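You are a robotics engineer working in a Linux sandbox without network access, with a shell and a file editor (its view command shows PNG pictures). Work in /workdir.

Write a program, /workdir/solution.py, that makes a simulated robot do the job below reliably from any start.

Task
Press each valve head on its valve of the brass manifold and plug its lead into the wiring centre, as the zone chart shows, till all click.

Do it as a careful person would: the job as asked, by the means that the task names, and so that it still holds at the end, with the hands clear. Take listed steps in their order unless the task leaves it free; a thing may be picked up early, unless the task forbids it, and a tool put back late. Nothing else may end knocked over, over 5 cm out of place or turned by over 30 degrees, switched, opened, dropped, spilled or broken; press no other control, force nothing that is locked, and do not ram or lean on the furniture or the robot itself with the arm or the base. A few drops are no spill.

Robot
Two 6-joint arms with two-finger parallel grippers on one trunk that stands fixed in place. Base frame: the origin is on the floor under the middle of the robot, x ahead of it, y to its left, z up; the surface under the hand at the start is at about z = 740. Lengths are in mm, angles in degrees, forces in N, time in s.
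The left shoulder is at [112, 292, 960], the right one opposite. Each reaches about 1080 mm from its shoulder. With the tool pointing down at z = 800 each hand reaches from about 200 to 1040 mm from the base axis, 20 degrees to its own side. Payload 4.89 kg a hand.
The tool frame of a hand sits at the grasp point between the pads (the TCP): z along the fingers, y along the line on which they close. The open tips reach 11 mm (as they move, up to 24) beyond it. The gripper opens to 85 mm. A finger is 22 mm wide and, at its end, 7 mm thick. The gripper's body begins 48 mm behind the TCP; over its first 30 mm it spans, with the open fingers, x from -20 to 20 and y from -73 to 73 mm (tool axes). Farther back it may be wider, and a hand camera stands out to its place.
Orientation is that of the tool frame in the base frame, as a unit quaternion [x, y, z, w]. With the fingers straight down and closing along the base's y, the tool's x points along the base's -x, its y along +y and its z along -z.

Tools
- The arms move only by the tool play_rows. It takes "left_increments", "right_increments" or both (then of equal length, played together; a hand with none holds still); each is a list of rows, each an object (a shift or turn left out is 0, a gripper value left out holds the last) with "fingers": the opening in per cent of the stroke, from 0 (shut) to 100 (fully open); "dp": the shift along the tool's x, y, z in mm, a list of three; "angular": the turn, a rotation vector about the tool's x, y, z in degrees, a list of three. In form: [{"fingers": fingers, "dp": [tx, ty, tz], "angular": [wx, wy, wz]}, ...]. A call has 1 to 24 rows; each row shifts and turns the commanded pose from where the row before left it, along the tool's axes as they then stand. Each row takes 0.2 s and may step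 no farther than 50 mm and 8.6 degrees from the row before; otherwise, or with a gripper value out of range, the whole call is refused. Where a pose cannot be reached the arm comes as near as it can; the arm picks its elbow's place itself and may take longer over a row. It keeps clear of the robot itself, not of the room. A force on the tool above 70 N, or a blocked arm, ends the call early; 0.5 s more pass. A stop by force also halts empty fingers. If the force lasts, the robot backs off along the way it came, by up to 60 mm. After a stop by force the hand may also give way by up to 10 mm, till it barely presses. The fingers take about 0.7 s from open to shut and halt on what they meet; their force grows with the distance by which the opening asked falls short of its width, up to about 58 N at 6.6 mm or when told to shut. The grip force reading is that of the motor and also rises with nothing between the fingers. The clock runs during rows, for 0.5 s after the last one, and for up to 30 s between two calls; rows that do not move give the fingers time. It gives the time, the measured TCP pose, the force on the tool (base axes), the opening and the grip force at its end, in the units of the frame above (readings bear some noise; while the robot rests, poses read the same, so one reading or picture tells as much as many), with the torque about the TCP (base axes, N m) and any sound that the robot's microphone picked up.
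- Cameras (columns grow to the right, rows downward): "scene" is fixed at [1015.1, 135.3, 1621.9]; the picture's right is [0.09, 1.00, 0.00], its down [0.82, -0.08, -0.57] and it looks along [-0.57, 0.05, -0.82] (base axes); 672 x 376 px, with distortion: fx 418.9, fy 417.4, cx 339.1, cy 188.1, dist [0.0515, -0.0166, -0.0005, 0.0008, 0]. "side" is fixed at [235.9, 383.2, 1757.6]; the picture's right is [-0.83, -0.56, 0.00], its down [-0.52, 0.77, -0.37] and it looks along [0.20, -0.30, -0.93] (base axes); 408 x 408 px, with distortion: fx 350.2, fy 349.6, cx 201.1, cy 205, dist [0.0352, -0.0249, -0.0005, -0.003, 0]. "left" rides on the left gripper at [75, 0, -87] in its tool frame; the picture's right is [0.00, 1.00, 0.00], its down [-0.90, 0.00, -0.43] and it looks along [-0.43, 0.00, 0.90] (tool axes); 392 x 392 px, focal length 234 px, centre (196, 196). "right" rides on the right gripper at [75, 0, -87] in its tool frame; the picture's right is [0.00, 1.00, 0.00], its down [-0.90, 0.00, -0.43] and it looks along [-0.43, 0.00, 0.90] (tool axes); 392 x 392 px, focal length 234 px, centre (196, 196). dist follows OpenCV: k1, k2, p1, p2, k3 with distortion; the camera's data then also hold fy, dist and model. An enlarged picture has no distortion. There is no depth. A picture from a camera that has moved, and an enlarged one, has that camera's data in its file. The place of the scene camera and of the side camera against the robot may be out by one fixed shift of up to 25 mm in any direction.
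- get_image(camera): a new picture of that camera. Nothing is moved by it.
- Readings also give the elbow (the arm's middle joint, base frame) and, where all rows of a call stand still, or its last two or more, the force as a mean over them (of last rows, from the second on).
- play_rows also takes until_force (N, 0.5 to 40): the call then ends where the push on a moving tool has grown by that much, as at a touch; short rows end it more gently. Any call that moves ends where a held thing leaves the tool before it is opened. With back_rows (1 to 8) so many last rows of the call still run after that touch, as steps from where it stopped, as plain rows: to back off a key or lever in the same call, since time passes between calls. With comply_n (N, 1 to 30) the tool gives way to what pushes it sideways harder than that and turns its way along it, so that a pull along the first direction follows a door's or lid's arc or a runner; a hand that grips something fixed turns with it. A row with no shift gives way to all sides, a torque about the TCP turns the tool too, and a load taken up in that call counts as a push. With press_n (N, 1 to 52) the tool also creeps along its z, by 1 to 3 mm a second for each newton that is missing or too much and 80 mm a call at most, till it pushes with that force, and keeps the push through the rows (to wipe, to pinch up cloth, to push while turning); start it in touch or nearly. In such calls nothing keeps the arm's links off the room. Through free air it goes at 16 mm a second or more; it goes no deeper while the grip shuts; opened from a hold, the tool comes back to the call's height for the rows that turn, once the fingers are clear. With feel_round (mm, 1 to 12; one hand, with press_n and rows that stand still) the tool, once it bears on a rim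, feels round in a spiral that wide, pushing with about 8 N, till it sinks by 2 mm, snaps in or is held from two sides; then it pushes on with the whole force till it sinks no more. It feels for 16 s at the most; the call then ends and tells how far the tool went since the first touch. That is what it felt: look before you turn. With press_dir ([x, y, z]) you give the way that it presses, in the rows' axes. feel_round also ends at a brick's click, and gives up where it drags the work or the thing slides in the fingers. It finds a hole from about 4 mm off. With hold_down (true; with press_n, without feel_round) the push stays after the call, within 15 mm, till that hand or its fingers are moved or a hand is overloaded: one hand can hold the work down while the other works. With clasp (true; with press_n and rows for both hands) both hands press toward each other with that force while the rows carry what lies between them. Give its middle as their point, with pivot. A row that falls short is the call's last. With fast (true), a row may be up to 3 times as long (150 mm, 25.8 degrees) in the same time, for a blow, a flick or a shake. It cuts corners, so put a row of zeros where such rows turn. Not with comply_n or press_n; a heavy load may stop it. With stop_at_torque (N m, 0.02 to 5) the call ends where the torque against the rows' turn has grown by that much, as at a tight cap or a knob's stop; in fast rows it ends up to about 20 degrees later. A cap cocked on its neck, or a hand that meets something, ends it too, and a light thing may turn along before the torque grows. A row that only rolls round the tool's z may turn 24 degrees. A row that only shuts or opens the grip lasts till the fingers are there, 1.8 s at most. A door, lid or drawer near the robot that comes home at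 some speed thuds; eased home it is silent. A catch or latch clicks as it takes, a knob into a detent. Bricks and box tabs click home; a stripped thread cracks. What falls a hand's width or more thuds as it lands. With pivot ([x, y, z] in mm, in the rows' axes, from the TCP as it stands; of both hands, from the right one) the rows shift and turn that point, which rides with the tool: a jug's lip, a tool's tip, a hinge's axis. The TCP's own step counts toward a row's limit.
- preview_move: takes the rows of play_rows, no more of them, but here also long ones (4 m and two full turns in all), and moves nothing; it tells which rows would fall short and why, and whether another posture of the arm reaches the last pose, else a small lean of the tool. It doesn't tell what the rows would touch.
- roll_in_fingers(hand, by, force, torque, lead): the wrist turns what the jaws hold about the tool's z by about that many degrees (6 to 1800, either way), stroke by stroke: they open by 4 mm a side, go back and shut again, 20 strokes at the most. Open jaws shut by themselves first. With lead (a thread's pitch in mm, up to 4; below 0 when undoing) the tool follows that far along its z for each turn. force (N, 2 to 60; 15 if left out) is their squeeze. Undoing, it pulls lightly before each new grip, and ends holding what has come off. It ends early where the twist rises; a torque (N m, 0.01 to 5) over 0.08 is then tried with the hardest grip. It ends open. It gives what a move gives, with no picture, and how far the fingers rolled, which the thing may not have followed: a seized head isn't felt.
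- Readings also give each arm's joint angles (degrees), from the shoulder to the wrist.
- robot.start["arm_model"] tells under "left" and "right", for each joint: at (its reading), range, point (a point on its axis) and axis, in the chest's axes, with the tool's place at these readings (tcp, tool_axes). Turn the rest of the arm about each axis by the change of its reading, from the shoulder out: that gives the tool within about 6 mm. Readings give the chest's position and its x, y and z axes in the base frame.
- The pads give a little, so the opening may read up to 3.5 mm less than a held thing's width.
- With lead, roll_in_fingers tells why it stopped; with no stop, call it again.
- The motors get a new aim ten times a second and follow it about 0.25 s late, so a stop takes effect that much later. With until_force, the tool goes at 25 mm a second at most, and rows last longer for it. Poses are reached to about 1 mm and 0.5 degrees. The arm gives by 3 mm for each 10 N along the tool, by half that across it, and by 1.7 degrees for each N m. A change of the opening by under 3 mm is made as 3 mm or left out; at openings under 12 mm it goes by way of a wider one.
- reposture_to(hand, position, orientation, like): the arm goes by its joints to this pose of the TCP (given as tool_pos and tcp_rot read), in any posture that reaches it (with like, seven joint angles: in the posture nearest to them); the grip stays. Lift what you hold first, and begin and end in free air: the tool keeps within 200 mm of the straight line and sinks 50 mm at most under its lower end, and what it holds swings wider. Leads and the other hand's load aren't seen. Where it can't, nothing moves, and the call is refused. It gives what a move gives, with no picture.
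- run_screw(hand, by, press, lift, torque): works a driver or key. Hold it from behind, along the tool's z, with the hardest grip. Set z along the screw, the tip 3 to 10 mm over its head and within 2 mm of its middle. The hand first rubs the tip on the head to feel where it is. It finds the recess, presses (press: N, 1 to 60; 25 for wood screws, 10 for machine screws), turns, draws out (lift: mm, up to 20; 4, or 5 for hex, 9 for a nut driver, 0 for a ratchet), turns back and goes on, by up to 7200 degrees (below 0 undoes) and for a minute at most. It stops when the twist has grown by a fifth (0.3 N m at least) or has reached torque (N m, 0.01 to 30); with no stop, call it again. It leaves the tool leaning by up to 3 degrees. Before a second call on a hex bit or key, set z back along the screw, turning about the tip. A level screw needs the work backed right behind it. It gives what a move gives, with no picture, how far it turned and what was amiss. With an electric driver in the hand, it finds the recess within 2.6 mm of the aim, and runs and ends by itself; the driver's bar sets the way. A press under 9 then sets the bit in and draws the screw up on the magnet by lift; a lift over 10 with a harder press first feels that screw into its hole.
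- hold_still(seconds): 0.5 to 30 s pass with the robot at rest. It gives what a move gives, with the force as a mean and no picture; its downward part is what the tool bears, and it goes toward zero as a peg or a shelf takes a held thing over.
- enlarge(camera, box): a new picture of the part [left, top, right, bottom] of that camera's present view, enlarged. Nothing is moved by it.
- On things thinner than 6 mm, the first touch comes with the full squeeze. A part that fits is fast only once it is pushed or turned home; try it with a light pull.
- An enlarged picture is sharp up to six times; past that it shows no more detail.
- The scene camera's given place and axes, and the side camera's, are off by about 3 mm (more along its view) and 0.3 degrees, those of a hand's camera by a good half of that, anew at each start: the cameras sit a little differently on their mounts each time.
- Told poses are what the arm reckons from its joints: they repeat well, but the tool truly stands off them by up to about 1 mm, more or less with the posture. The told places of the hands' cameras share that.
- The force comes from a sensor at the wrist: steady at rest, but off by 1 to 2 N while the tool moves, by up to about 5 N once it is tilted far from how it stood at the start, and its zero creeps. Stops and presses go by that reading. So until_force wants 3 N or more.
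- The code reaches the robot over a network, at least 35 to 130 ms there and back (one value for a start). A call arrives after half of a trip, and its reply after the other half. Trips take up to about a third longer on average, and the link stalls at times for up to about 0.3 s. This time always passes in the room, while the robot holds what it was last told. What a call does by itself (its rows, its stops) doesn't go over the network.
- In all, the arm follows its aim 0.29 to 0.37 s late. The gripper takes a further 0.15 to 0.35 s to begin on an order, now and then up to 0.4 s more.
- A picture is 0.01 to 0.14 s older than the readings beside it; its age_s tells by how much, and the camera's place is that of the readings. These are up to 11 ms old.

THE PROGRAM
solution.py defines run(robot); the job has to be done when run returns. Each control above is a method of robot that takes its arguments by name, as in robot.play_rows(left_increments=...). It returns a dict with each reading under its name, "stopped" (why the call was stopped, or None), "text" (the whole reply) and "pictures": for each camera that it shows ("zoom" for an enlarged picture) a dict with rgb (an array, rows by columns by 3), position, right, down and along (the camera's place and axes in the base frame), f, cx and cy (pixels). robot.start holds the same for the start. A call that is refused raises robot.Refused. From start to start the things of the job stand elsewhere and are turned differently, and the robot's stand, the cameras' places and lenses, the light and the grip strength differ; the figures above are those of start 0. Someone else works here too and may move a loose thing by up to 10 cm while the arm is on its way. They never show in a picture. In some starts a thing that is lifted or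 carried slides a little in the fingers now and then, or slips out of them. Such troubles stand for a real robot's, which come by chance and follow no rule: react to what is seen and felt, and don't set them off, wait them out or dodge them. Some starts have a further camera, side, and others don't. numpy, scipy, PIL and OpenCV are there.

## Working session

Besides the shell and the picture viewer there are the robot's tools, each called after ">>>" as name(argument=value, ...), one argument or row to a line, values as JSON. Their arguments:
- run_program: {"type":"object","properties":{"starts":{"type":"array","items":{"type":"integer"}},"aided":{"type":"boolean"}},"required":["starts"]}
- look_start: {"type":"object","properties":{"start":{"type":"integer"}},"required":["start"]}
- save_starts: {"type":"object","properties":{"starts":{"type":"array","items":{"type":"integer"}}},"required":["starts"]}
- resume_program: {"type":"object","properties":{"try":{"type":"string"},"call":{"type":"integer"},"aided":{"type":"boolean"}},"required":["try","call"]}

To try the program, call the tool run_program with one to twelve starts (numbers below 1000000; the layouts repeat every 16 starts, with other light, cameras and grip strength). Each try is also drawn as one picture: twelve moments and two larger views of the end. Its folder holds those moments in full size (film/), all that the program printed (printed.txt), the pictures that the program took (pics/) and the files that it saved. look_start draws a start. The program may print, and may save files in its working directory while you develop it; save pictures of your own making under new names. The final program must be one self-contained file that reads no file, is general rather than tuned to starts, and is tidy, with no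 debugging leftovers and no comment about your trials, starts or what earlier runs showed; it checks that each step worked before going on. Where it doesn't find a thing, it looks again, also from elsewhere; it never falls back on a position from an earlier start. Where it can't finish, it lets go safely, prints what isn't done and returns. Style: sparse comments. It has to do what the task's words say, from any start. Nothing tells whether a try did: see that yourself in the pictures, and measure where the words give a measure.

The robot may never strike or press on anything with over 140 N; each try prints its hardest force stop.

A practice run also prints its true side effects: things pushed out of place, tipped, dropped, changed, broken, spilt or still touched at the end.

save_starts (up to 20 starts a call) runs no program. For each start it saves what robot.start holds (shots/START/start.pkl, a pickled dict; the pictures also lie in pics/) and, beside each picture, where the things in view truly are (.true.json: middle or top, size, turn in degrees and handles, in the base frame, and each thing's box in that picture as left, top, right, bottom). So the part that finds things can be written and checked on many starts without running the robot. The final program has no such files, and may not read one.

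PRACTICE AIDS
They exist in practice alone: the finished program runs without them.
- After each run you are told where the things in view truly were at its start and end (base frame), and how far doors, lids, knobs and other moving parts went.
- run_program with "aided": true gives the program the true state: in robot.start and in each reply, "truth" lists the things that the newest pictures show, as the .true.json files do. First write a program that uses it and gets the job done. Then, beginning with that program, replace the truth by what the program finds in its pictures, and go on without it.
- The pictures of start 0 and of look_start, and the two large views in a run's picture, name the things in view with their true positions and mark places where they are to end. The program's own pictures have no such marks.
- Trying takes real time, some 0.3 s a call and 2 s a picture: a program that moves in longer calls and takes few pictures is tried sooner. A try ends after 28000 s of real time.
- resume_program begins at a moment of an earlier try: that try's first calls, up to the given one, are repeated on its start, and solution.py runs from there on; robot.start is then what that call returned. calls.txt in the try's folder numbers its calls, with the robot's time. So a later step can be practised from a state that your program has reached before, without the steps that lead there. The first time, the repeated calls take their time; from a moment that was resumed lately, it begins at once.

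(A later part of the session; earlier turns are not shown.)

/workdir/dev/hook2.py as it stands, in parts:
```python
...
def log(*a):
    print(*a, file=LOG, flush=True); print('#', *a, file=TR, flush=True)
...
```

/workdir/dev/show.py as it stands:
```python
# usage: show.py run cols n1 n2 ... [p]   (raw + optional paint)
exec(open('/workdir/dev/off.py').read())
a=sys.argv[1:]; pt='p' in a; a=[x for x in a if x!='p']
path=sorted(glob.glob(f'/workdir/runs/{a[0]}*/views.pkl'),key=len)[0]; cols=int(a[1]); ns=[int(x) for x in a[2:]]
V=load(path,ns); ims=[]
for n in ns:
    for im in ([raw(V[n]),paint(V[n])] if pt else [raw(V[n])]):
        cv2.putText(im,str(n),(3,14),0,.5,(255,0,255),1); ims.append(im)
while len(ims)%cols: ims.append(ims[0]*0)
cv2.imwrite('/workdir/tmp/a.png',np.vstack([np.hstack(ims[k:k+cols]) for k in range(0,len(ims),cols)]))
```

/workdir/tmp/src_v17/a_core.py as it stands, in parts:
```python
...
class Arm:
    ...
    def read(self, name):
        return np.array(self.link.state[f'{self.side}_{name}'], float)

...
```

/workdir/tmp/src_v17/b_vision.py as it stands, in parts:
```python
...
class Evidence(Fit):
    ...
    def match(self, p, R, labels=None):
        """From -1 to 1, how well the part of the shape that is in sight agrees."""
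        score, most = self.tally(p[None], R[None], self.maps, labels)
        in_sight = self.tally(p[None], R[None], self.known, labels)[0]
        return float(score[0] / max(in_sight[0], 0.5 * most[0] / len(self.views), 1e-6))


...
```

View /workdir/tmp/a.png

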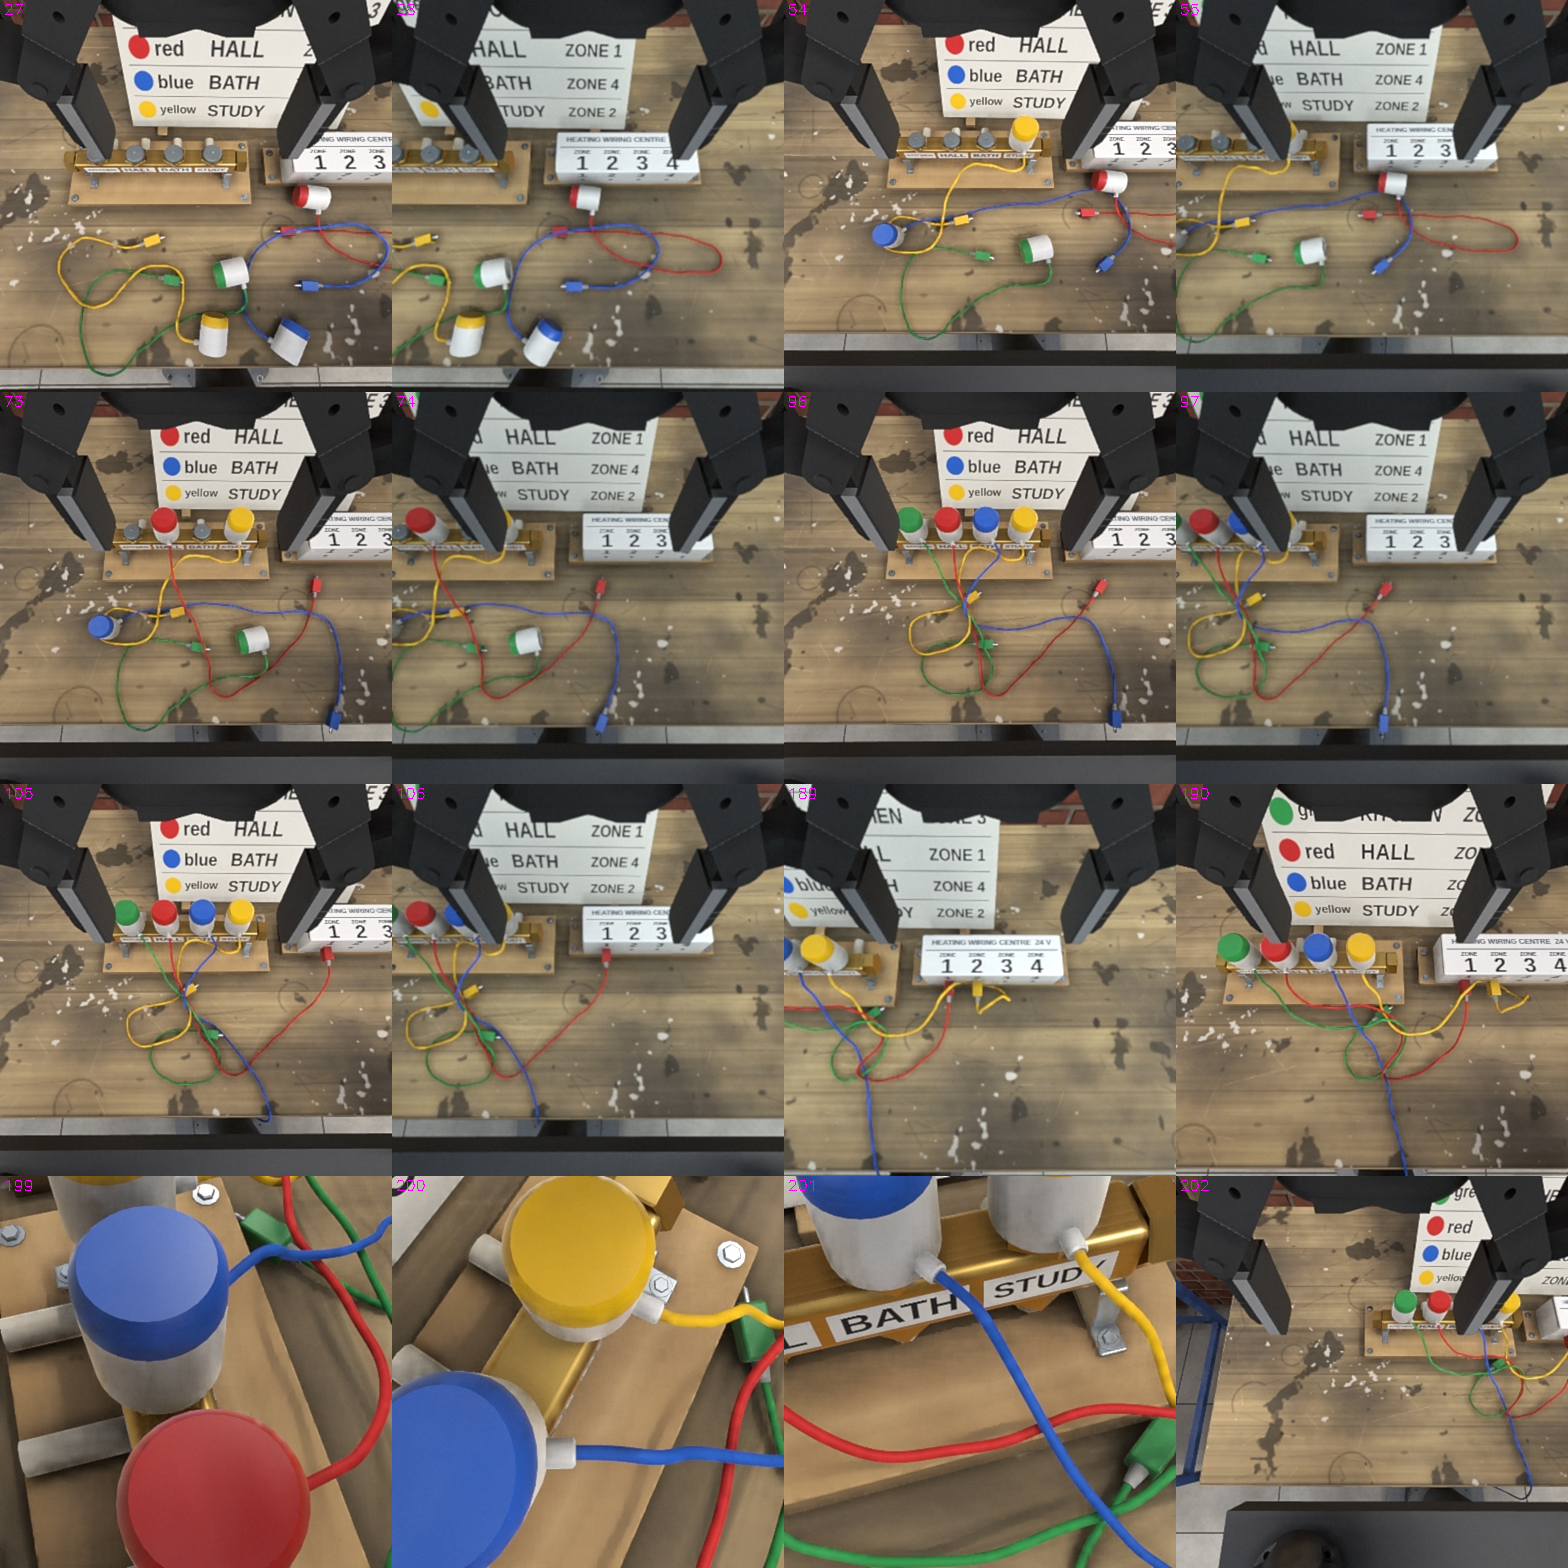

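```bash
cd /workdir; cat > tmp/sb.py <<'E'
import sys,glob,re
for d in sorted(glob.glob('/workdir/runs/%s_*'%sys.argv[1])):
    if any(d.endswith('start'+s) for s in sys.argv[2:]): continue
    L=open(d+'/log.txt').read().split('\n')
    for i,l in enumerate(L):
        if l.startswith('SETBACK') or 'Traceback' in l or 'heard' in l and 'pop' in l or l.startswith('FORCED') or l.startswith('inspect') and not l.endswith('fitted 8'):
            j=max([k for k in range(i) if L[k].startswith('find')] or [i])
            print(d.split('_')[-1], l[:90])
            if l.startswith('SETBACK'):
                for m in L[j:i][:5]: print('      ',re.sub(r'\s+',' ',m)[:135])
E
python3 tmp/sb.py 018 42
```

```text
start32 SETBACK @212 v52 there is no room to grasp the red head
       find @212 v52 red head [524.3 -82.9 761.3] tilt 90 ax 75 ex 165 m 0.89 err [-0.7 0.1 -0.7] T90/166.0 
       feasible @212 v52 NO 
start32 SETBACK @253 v60 the blue head slipped
       find @236 v59 blue head [400.4 112.3 761.3] tilt 90 ax 68 ex 158 m 0.78 err [-0.6 0.3 -0.7] T90/159.0 
       run @237 v59 [405.2 124.1 771.6] left stand cost 125 open 61 tilt 20->70 goal [437.6 95.8 766. ]
        stop @250 row 4 (left hand): touch [ 1.5 -2.1 -0.1]
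start32 SETBACK @277 v67 there is no room to grasp the red head
       find @277 v67 red head [524.5 -83. 761.3] tilt 90 ax 76 ex 166 m 0.93 err [-0.5 0. -0.7] T90/166.0 
       feasible @277 v67 NO 
start32 SETBACK @545 v119 the red head does not come to rest as it should
       find @530 v117 red head [517.7 -93.5 766. ] tilt 0 ax 0 ex 150 m 0.92 err [-1.3 0.5 0. ] T0/-119.0 
       run @531 v117 [509.3 -93.5 782.1] right stand cost 193 open 61 tilt 50->50 goal [517.6 -94.2 766. ]
       sight_hold @540 v119 d [ 1.5 0.3 -0.5] ang 1.3 c 0.70 w 42.8 | nominal err [-0.7 -0.1 0.6] T0/-109.0 | seen err [0.8 0.2 0.1] T0/- 
        stop @542 row 12 (right hand): touch [ 0.6 0.8 -1.1]
start32 SETBACK @686 v145 something is in the way of the yellow plug
       find @678 v144 yellow plug [517.2 166. 748. ] tilt 90 ax -95 ex 0 m 0.88 err [ 0.2 -0. 0. ] T90/175.0 
       run @679 v144 [518.5 181.3 772.1] left fit cost 92 open 34 tilt 30->30 goal [584.4 -73.9 784.4]
        stop @683 row 12 (left hand): touch [ 3.6 -1.6 0.3]
start32 inspect @867 v176 fitted 8 
start33 SETBACK @635 v126 a lead lies between the green plug and its socket
       find @616 v124 green plug [ 594.8 -146. 756.2] tilt 121 ax 176 ex -153 m 0.81 err [-0.2 0. -0.8] T57/-82.0 
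       run @617 v124 [ 595.6 -153.2 783.9] left fit cost 107 open 34 tilt 15->30 goal [ 685.6 -224.9 784.4]
       sight_hold @628 v126 d [ 0.1 -0. 0.1] ang -8.6 c 0.58 w 16.3 | nominal err [ 2.5 -0.8 2. ] T90/91.0 | seen err [ 2.6 -0.8 2.1] T 
       socket_crossed @628 v126 YES 
        stop @632 row 8 (left hand): touch [1. 1.6 1.8]
start33 inspect @705 v139 fitted 8 
start34 SETBACK @663 v127 the green plug slipped
       find @652 v126 green plug [510.1 33.8 748. ] tilt 90 ax -15 ex 0 m 0.82 err [ 0.1 -0.2 0. ] T90/75.0 
       run @653 v126 [495.2 37.9 772.1] left fit cost 88 open 34 tilt 30->30 goal [ 634.9 -174.1 784.4]
        stop @660 row 7 (left hand): the held thing left the tool [0.1 0.4 0.4]
        heard @660 thud [0.1 0.4 0.4]
start34 inspect @733 v140 fitted 8 
start34 FORCED REFIT
start34    heard @765 pop [-0.1 -0.3 -0.3]
start34 inspect @806 v153 fitted 7 
start34    heard @837 pop [-0.4  0.4  0.2]
start34 inspect @875 v166 fitted 8 
start35 SETBACK @545 v109 something is in the way of the yellow plug
       find @537 v108 yellow plug [567.9 87.2 748. ] tilt 90 ax -96 ex 0 m 0.86 err [-0.1 0.2 0. ] T90/173.0 
       run @538 v108 [569.5 102.5 772.1] left fit cost 93 open 34 tilt 30->30 goal [ 635.5 -174.7 784.4]
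        stop @542 row 12 (left hand): touch [0.7 3. 2.1]
start35 SETBACK @576 v117 something is in the way of the yellow plug
       find @568 v116 yellow plug [567.8 87.5 748. ] tilt 90 ax -96 ex 0 m 0.87 err [-1.2 0.5 0. ] T90/173.0 
       run @569 v116 [568.5 94. 771.6] left fit cost 130 open 34 tilt 12->12 goal [ 635.5 -174.7 784.4]
        stop @573 row 12 (left hand): touch [0.2 0.6 2. ]
start35 SETBACK @641 v131 something is in the way of the yellow lead
       find @635 v131 yellow plug [ 495.5 -170. 750.4] tilt 94 ax 102 ex 30 m 0.88 err [-0.5 -0. 0.4] T86/11.0 
       run @636 v131 [ 488.9 -191.7 766.5] right tow cost 155 open 18 tilt 0->0 goal [ 456. -259.9 785. ]
        stop @638 row 6 (right hand): touch [-0.4 1.2 0.9]
start35 SETBACK @811 v162 the green plug is held back
       find @797 v161 green plug [492.1 -32.1 748. ] tilt 90 ax 98 ex 0 m 0.86 err [ 0.1 -0.1 0. ] T90/8.0 
       run @798 v161 [494.3 -47.3 772.1] left fit cost 88 open 34 tilt 30->30 goal [ 635.5 -224.7 784.4]
        stop @805 row 14 (left hand): touch [-0.9 1.8 -0.9]
        stop @808 row 8 (left hand): touch [ 1.4 -2.6 0. ]
start35 inspect @879 v175 fitted 8 
start37 SETBACK @520 v106 something is in the way of the yellow plug
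       find @511 v105 yellow plug [528.8 49.6 748. ] tilt 90 ax -108 ex 0 m 0.90 err [-0.2 -1.4 0. ] T90/161.0 
       run @512 v105 [530.7 55.2 768.6] left fit cost 56 open 25 tilt 12->12 goal [ 585.4 -174.2 784.4]
        stop @517 row 10 (left hand): touch [-4.6 -0.9 0.3]
start37 SETBACK @551 v114 something is in the way of the yellow plug
       find @543 v113 yellow plug [528.8 49.4 748. ] tilt 90 ax -108 ex 0 m 0.89 err [-0.2 -1.6 0. ] T90/162.0 
       run @544 v113 [530.6 55. 768.6] left fit cost 116 open 25 tilt 12->12 goal [ 585.4 -174.2 784.4]
        stop @548 row 10 (left hand): touch [-3.5 -0.2 0.7]
start37 SETBACK @667 v136 the blue plug slipped
       find @657 v135 blue plug [493.1 -33. 748. ] tilt 90 ax -45 ex 0 m 0.87 err [ 0.1 -1. 0. ] T90/-135.0 
       run @658 v135 [482.3 -22. 772.1] left fit cost 89 open 34 tilt 30->30 goal [ 585.8 -274.2 784.4]
        stop @664 row 4 (left hand): the held thing left the tool [-0.2 -2.2 0.3]
        heard @664 thud [-0.2 -2.2 0.3]
start37 inspect @789 v158 fitted 8 
start41 SETBACK @486 v98 there is no room to grasp the yellow plug
       find @486 v98 yellow plug [548.7 156.3 748. ] tilt 90 ax -101 ex 0 m 0.90 err [-1.3 0.3 0. ] T90/136.0 
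start41 SETBACK @509 v105 there is no room to grasp the yellow plug
       find @509 v105 yellow plug [548.8 156.3 748. ] tilt 90 ax -101 ex 0 m 0.86 err [-1.2 0.3 0. ] T90/136.0 
start41 inspect @770 v155 fitted 8 
start41 FORCED REFIT
start41    heard @801 pop [ 0.  -0.7 -0.1]
start41 inspect @840 v168 fitted 7 
start41    heard @870 pop [ 1.4  1.5 -2.3]
start41 inspect @907 v181 fitted 8 
start43 SETBACK @303 v70 something is in the way of the red head
       find @295 v69 red head [430.8 263. 761.3] tilt 90 ax 90 ex -0 m 0.91 err [-0.2 0. -0.7] T91/-179.0 
       run @296 v69 [430.8 280.4 768.4] left stand cost 246 open 61 tilt 50->40 goal [420.6 265. 766. ]
        stop @300 row 13 (left hand): touch [ 1.9 -1.6 -0.3]
start43 inspect @820 v162 fitted 8 
start44 inspect @658 v127 fitted 8 
start46 SETBACK @499 v99 the yellow plug is held back
       find @484 v98 yellow plug [554.7 72.8 748. ] tilt 90 ax -112 ex 0 m 0.87 err [-0.3 -0.2 0. ] T90/158.0 
       run @485 v98 [558.5 82.4 772.2] left fit cost 92 open 34 tilt 20->20 goal [ 635.7 -175.3 784.4]
        stop @493 row 7 (left hand): touch [ 4. 5.7 -2.1]
        stop @496 row 8 (left hand): touch [ 1.1 -0.6 1.2]
start46 SETBACK @542 v108 a lead lies between the yellow plug and its socket
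       find @524 v106 yellow plug [532.8 19.1 748. ] tilt 90 ax -111 ex 0 m 0.87 err [-0.2 -0.9 0. ] T90/159.0 
       run @525 v106 [538.4 33.4 772.1] left fit cost 124 open 34 tilt 30->30 goal [ 635.7 -175.3 784.4]
       sight_hold @535 v108 d [-0.1 -0. -0.2] ang -1.1 c 0.62 w 16.0 | nominal err [ 0. 0.3 -0. ] T90/-91.0 | seen err [-0.1 0.3 -0.3] T 
       socket_crossed @535 v108 YES 
        stop @539 row 8 (left hand): touch [ 0.6 -0.7 1.3]
start46 SETBACK @612 v122 a lead lies between the yellow plug and its socket
       find @593 v120 yellow plug [543.3 -15.8 748. ] tilt 90 ax -48 ex 0 m 0.90 err [1.3 0.2 0. ] T90/-138.0 
       run @594 v120 [533. -4.3 772.1] right fit cost 83 open 34 tilt 30->30 goal [ 635.7 -175.3 784.4]
       sight_hold @605 v122 d [-0.3 0. -0.6] ang -3.3 c 0.59 w 16.0 | nominal err [0.5 0.3 1.1] T94/-90.0 | seen err [0.2 0.3 0.5] T94/ 
       socket_crossed @605 v122 YES 
        stop @609 row 8 (right hand): touch [-1.3 2.4 2. ]
start46 inspect @815 v158 fitted 8 
start47 inspect @659 v127 fitted 8 
start8 inspect @695 v134 fitted 8 
start8 FORCED REFIT
start8 SETBACK @718 v141 the green head is not where it was
       find @718 v141 None 
start8    heard @747 pop [-0.7 -0.8 -0.7]
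start8 inspect @784 v154 fitted 7 
start8    heard @813 pop [-0.6 -0.2  0.5]
start8 inspect @851 v167 fitted 8 
```

```bash
cd /workdir; cat > tmp/tab.py <<'E'
import sys,glob,re,collections
rows=[]
for r in sys.argv[1:]:
  for d in sorted(glob.glob('/workdir/runs/%s_*'%r)):
    L=open(d+'/log.txt').read().split('\n'); kind=None
    for i,l in enumerate(L):
        if l.startswith('FORCED'): break
        if l.startswith('====='): kind=l.split()[3]
        m=re.match(r'run @\d+ v\d+ .* (left|right) (\w+) cost (\d+)',l)
        if m:
            res='ok'
            for k in L[i+1:]:
                if k.startswith('SETBACK'): res=re.sub(r'(green|red|blue|yellow) ','',k.split(' ',3)[3]); break
                if k.startswith(('find','survey','inspect')): break
            rows.append((kind,m[2],int(m[3]),res))
for kind,pur in sorted({r[:2] for r in rows}):
    rr=[r for r in rows if r[:2]==(kind,pur)]
    print(kind,pur,len(rr))
    edges=[0,30,50,70,85,110,150,200,260,1000]
    for a,b in zip(edges,edges[1:]):
        c=collections.Counter(r[3] for r in rr if a<=r[2]<b)
        if c: print('   ',a,b,{k[-28:]:v for k,v in c.most_common()})
E
python3 tmp/tab.py 016 018; sed -n '/=== .* head red/,/head green\|plug/p' runs/018_start32/log.txt | grep "^find\|^run\|^SETB\|^feas" | cut -c1-140 | head -40
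```

```text
head fit 98
    0 30 {'ok': 85, 'ad is no longer where it was': 1, 'the head slipped': 1}
    30 50 {'ok': 6}
    50 70 {'ok': 3}
    85 110 {'ok': 2}
head lay 22
    150 200 {'ok': 2}
    200 260 {'ok': 14}
    260 1000 {'ok': 6}
head stand 99
    85 110 {'ok': 21}
    110 150 {'ok': 51, 'the head slipped': 2}
    150 200 {'ok': 17, ' slid too far in the fingers': 1, 'ot come to rest as it should': 1}
    200 260 {'ok': 5, 'ng is in the way of the head': 1}
head tow 3
    260 1000 {'ok': 3}
plug fit 123
    0 30 {'ok': 52, 'ween the plug and its socket': 1}
    30 50 {'ok': 12, 'ween the plug and its socket': 1, 'the plug is held back': 1}
    50 70 {'ok': 8, 'the plug is held back': 1, 'ng is in the way of the plug': 1}
    70 85 {'ok': 3, 'ween the plug and its socket': 1}
    85 110 {'ok': 13, 'the plug is held back': 5, 'ng is in the way of the plug': 5, 'the plug slipped': 2, 'ween the plug and its socket': 1, 'ot close cleanly on the plug': 1}
    110 150 {'ok': 4, 'the plug is held back': 2, 'ng is in the way of the plug': 2, 'ot close cleanly on the plug': 1, 'ween the plug and its socket': 1}
    150 200 {'ok': 2, 'the plug is held back': 1}
    200 260 {'ot close cleanly on the plug': 1}
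    260 1000 {'the plug is held back': 1}
plug lay 17
    70 85 {'ok': 4}
    85 110 {'ok': 3, ' slid too far in the fingers': 1}
    110 150 {'ok': 6}
    150 200 {'ok': 3}
plug tow 27
    110 150 {'ok': 8}
    150 200 {'ok': 5, 'ng is in the way of the lead': 1}
    200 260 {'ok': 6, 'ng is in the way of the lead': 1}
    260 1000 {'ok': 6}
find @187 v47 red head [531.6  -8.6 761.3] tilt 90 ax 70 ex 160 m 0.88 err [-0.4  0.4  0.3] T90/158.0 
run @188 v47 [531.6  -8.6 766.3] left lay cost 219 open 70 tilt 0->0 goal [527.6 -84.2 761.3]
find @212 v52 red head [524.3 -82.9 761.3] tilt 90 ax 75 ex 165 m 0.89 err [-0.7  0.1 -0.7] T90/166.0 
feasible @212 v52 NO 
SETBACK @212 v52 there is no room to grasp the red head
find @236 v59 blue head [400.4 112.3 761.3] tilt 90 ax 68 ex 158 m 0.78 err [-0.6  0.3 -0.7] T90/159.0 
run @237 v59 [405.2 124.1 771.6] left stand cost 125 open 61 tilt 20->70 goal [437.6  95.8 766. ]
SETBACK @253 v60 the blue head slipped
find @277 v67 red head [524.5 -83.  761.3] tilt 90 ax 76 ex 166 m 0.93 err [-0.5  0.  -0.7] T90/166.0 
feasible @277 v67 NO 
SETBACK @277 v67 there is no room to grasp the red head
find @456 v102 red head [523.8 -82.4 761.3] tilt 90 ax 75 ex 165 m 0.88 err [-1.2  0.6 -0.7] T90/166.0 
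run @457 v102 [525.9 -74.2 770.8] right stand cost 156 open 52 tilt 30->60 goal [517.6 -94.2 766. ]
find @482 v107 red head [516.1 -93.6 766. ] tilt 0 ax 0 ex 148 m 0.93 err [-0.9  0.4  0. ] T0/-122.0 
run @483 v107 [516.1 -93.6 785. ] right stand cost 122 open 61 tilt 0->0 goal [517.6 -94.2 766. ]
find @506 v112 red head [517.4 -93.5 766. ] tilt 0 ax 0 ex 141 m 0.92 err [-0.6  0.5  0. ] T0/-128.0 
run @507 v112 [517.4 -93.5 785. ] right stand cost 158 open 61 tilt 0->0 goal [517.6 -94.2 766. ]
find @530 v117 red head [517.7 -93.5 766. ] tilt 0 ax 0 ex 150 m 0.92 err [-1.3  0.5  0. ] T0/-119.0 
run @531 v117 [509.3 -93.5 782.1] right stand cost 193 open 61 tilt 50->50 goal [517.6 -94.2 766. ]
SETBACK @545 v119 the red head does not come to rest as it should
find @568 v126 red head [518.4 -93.7 766. ] tilt 0 ax 0 ex 159 m 0.93 err [-0.6  0.3  0. ] T0/-109.0 
run @569 v126 [518.4 -93.7 785. ] left fit cost 2 open 61 tilt 0->0 goal [624.6 281.5 856. ]
```

```bash
cd /workdir; python3 dev/show.py 018_start37 4 102 103 104 105; cp tmp/a.png tmp/a1.png; python3 dev/show.py 018_start41 4 95 96 97 92; cp tmp/a.png tmp/a2.png;  python3 dev/show.py 018_start35 4 105 106 107 108; cp tmp/a.png tmp/a3.png; python3 -c "
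import cv2,numpy as np
cv2.imwrite('tmp/a.png',np.vstack([cv2.imread('tmp/a%d.png'%k) for k in (1,2,3)]))"; sed -n 140,200p src/c_fixtures.py
```

```text
    seen, known = np.array(list(spots.values())), layout[list(spots)]
    R = turn(Z, bearing(((seen - seen.mean(axis=0)) * (known - known.mean(axis=0))[:, 1:2]).sum(axis=0)) - 90)
    p = at_height((seen - known @ R.T).mean(axis=0), TABLE)
    if np.abs(seen - p - known @ R.T).max() > 2.5:
        raise Setback('the row does not fit')
    return p, R


def find_edge(view, near):
    """The x at which the bench's front edge runs."""
    grid = level_grid((near[0], view.place[1]), 130, 200, 2.0, TABLE)
    wooden = view.sample(view.shades['wood'], grid).mean(axis=1)
    steps = np.cumsum(0.4 - wooden)
    return grid[np.argmax(steps), 0, 0]


def persist(step):
    """Repeats a step from other viewpoints till it works."""
    for offset in VIEWPOINTS:
        try:
            return step(*offset)
        except Setback as setback:
            reason = setback
    raise reason


class Bench:
    """The fixed things on the bench, and the valve and the socket that belong to each colour."""

    def __init__(self, link):
        self.link = link
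        self.manifold, self.box, self.chart, self.edge = persist(self.find_fixtures)
        self.tune(link.left, self.manifold[0])
        self.manifold = persist(self.measure_manifold)
        self.tune(link.right, self.box[0])
        self.box = persist(self.measure_box)
        self.valves, self.sockets = persist(self.read_assignment)
        self.lay_out()

    def find_fixtures(self, back, aside, up):
        views = self.link.scan([np.array([500.0, y, TABLE]) for y in (300, 80, -80, -300)], 2 * back, 480 + up, aside)
        ahead = self.link.scan([np.array([400.0, y, TABLE]) for y in (100, -100)], back, 430 + up, aside, lean=45)
        for arm in self.link.arms:
            arm.white = white_point([view for view in views + ahead if view.arm is arm])
        chart = find_fixed('chart', ahead, chart_shape, (24, 10), (850, 0, CHART_MIDDLE), CHART_TILT)
        claimed, middle = [('white', chart_corners(*chart))], (650, 0, TABLE)
        manifold = find_fixed('manifold', views, lambda step: valve_shape(step, VALVES), (8, 3), middle, claimed=claimed)
        box = find_fixed('wiring centre', views, box_shape, (16, 5), middle, claimed=claimed)
        front = np.array([manifold[0][0] - 330, 0, TABLE])
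        return manifold, box, chart, find_edge(self.link.scan([front + Y * 150], -40, 400 + up, aside, lean=-20)[0], front)

    def tune(self, arm, fixture):
        self.link.use(arm)
        middle = fixture - X * 170
        views = [arm.peer(middle, back, up, yaw=yaw)
                 for back, up, yaw in ((100, 270, 85), (190, 330, 0), (60, 200, 0), (-20, 290, 0), (100, 270, -85))]
        arm.camera_fix = calibrate(views, middle)

    def measure_manifold(self, back, aside, up):
        arm, (p, R), spots = self.link.use(self.link.left), self.manifold, {}
        for pair in ((0, 1), (2, 3)):
```

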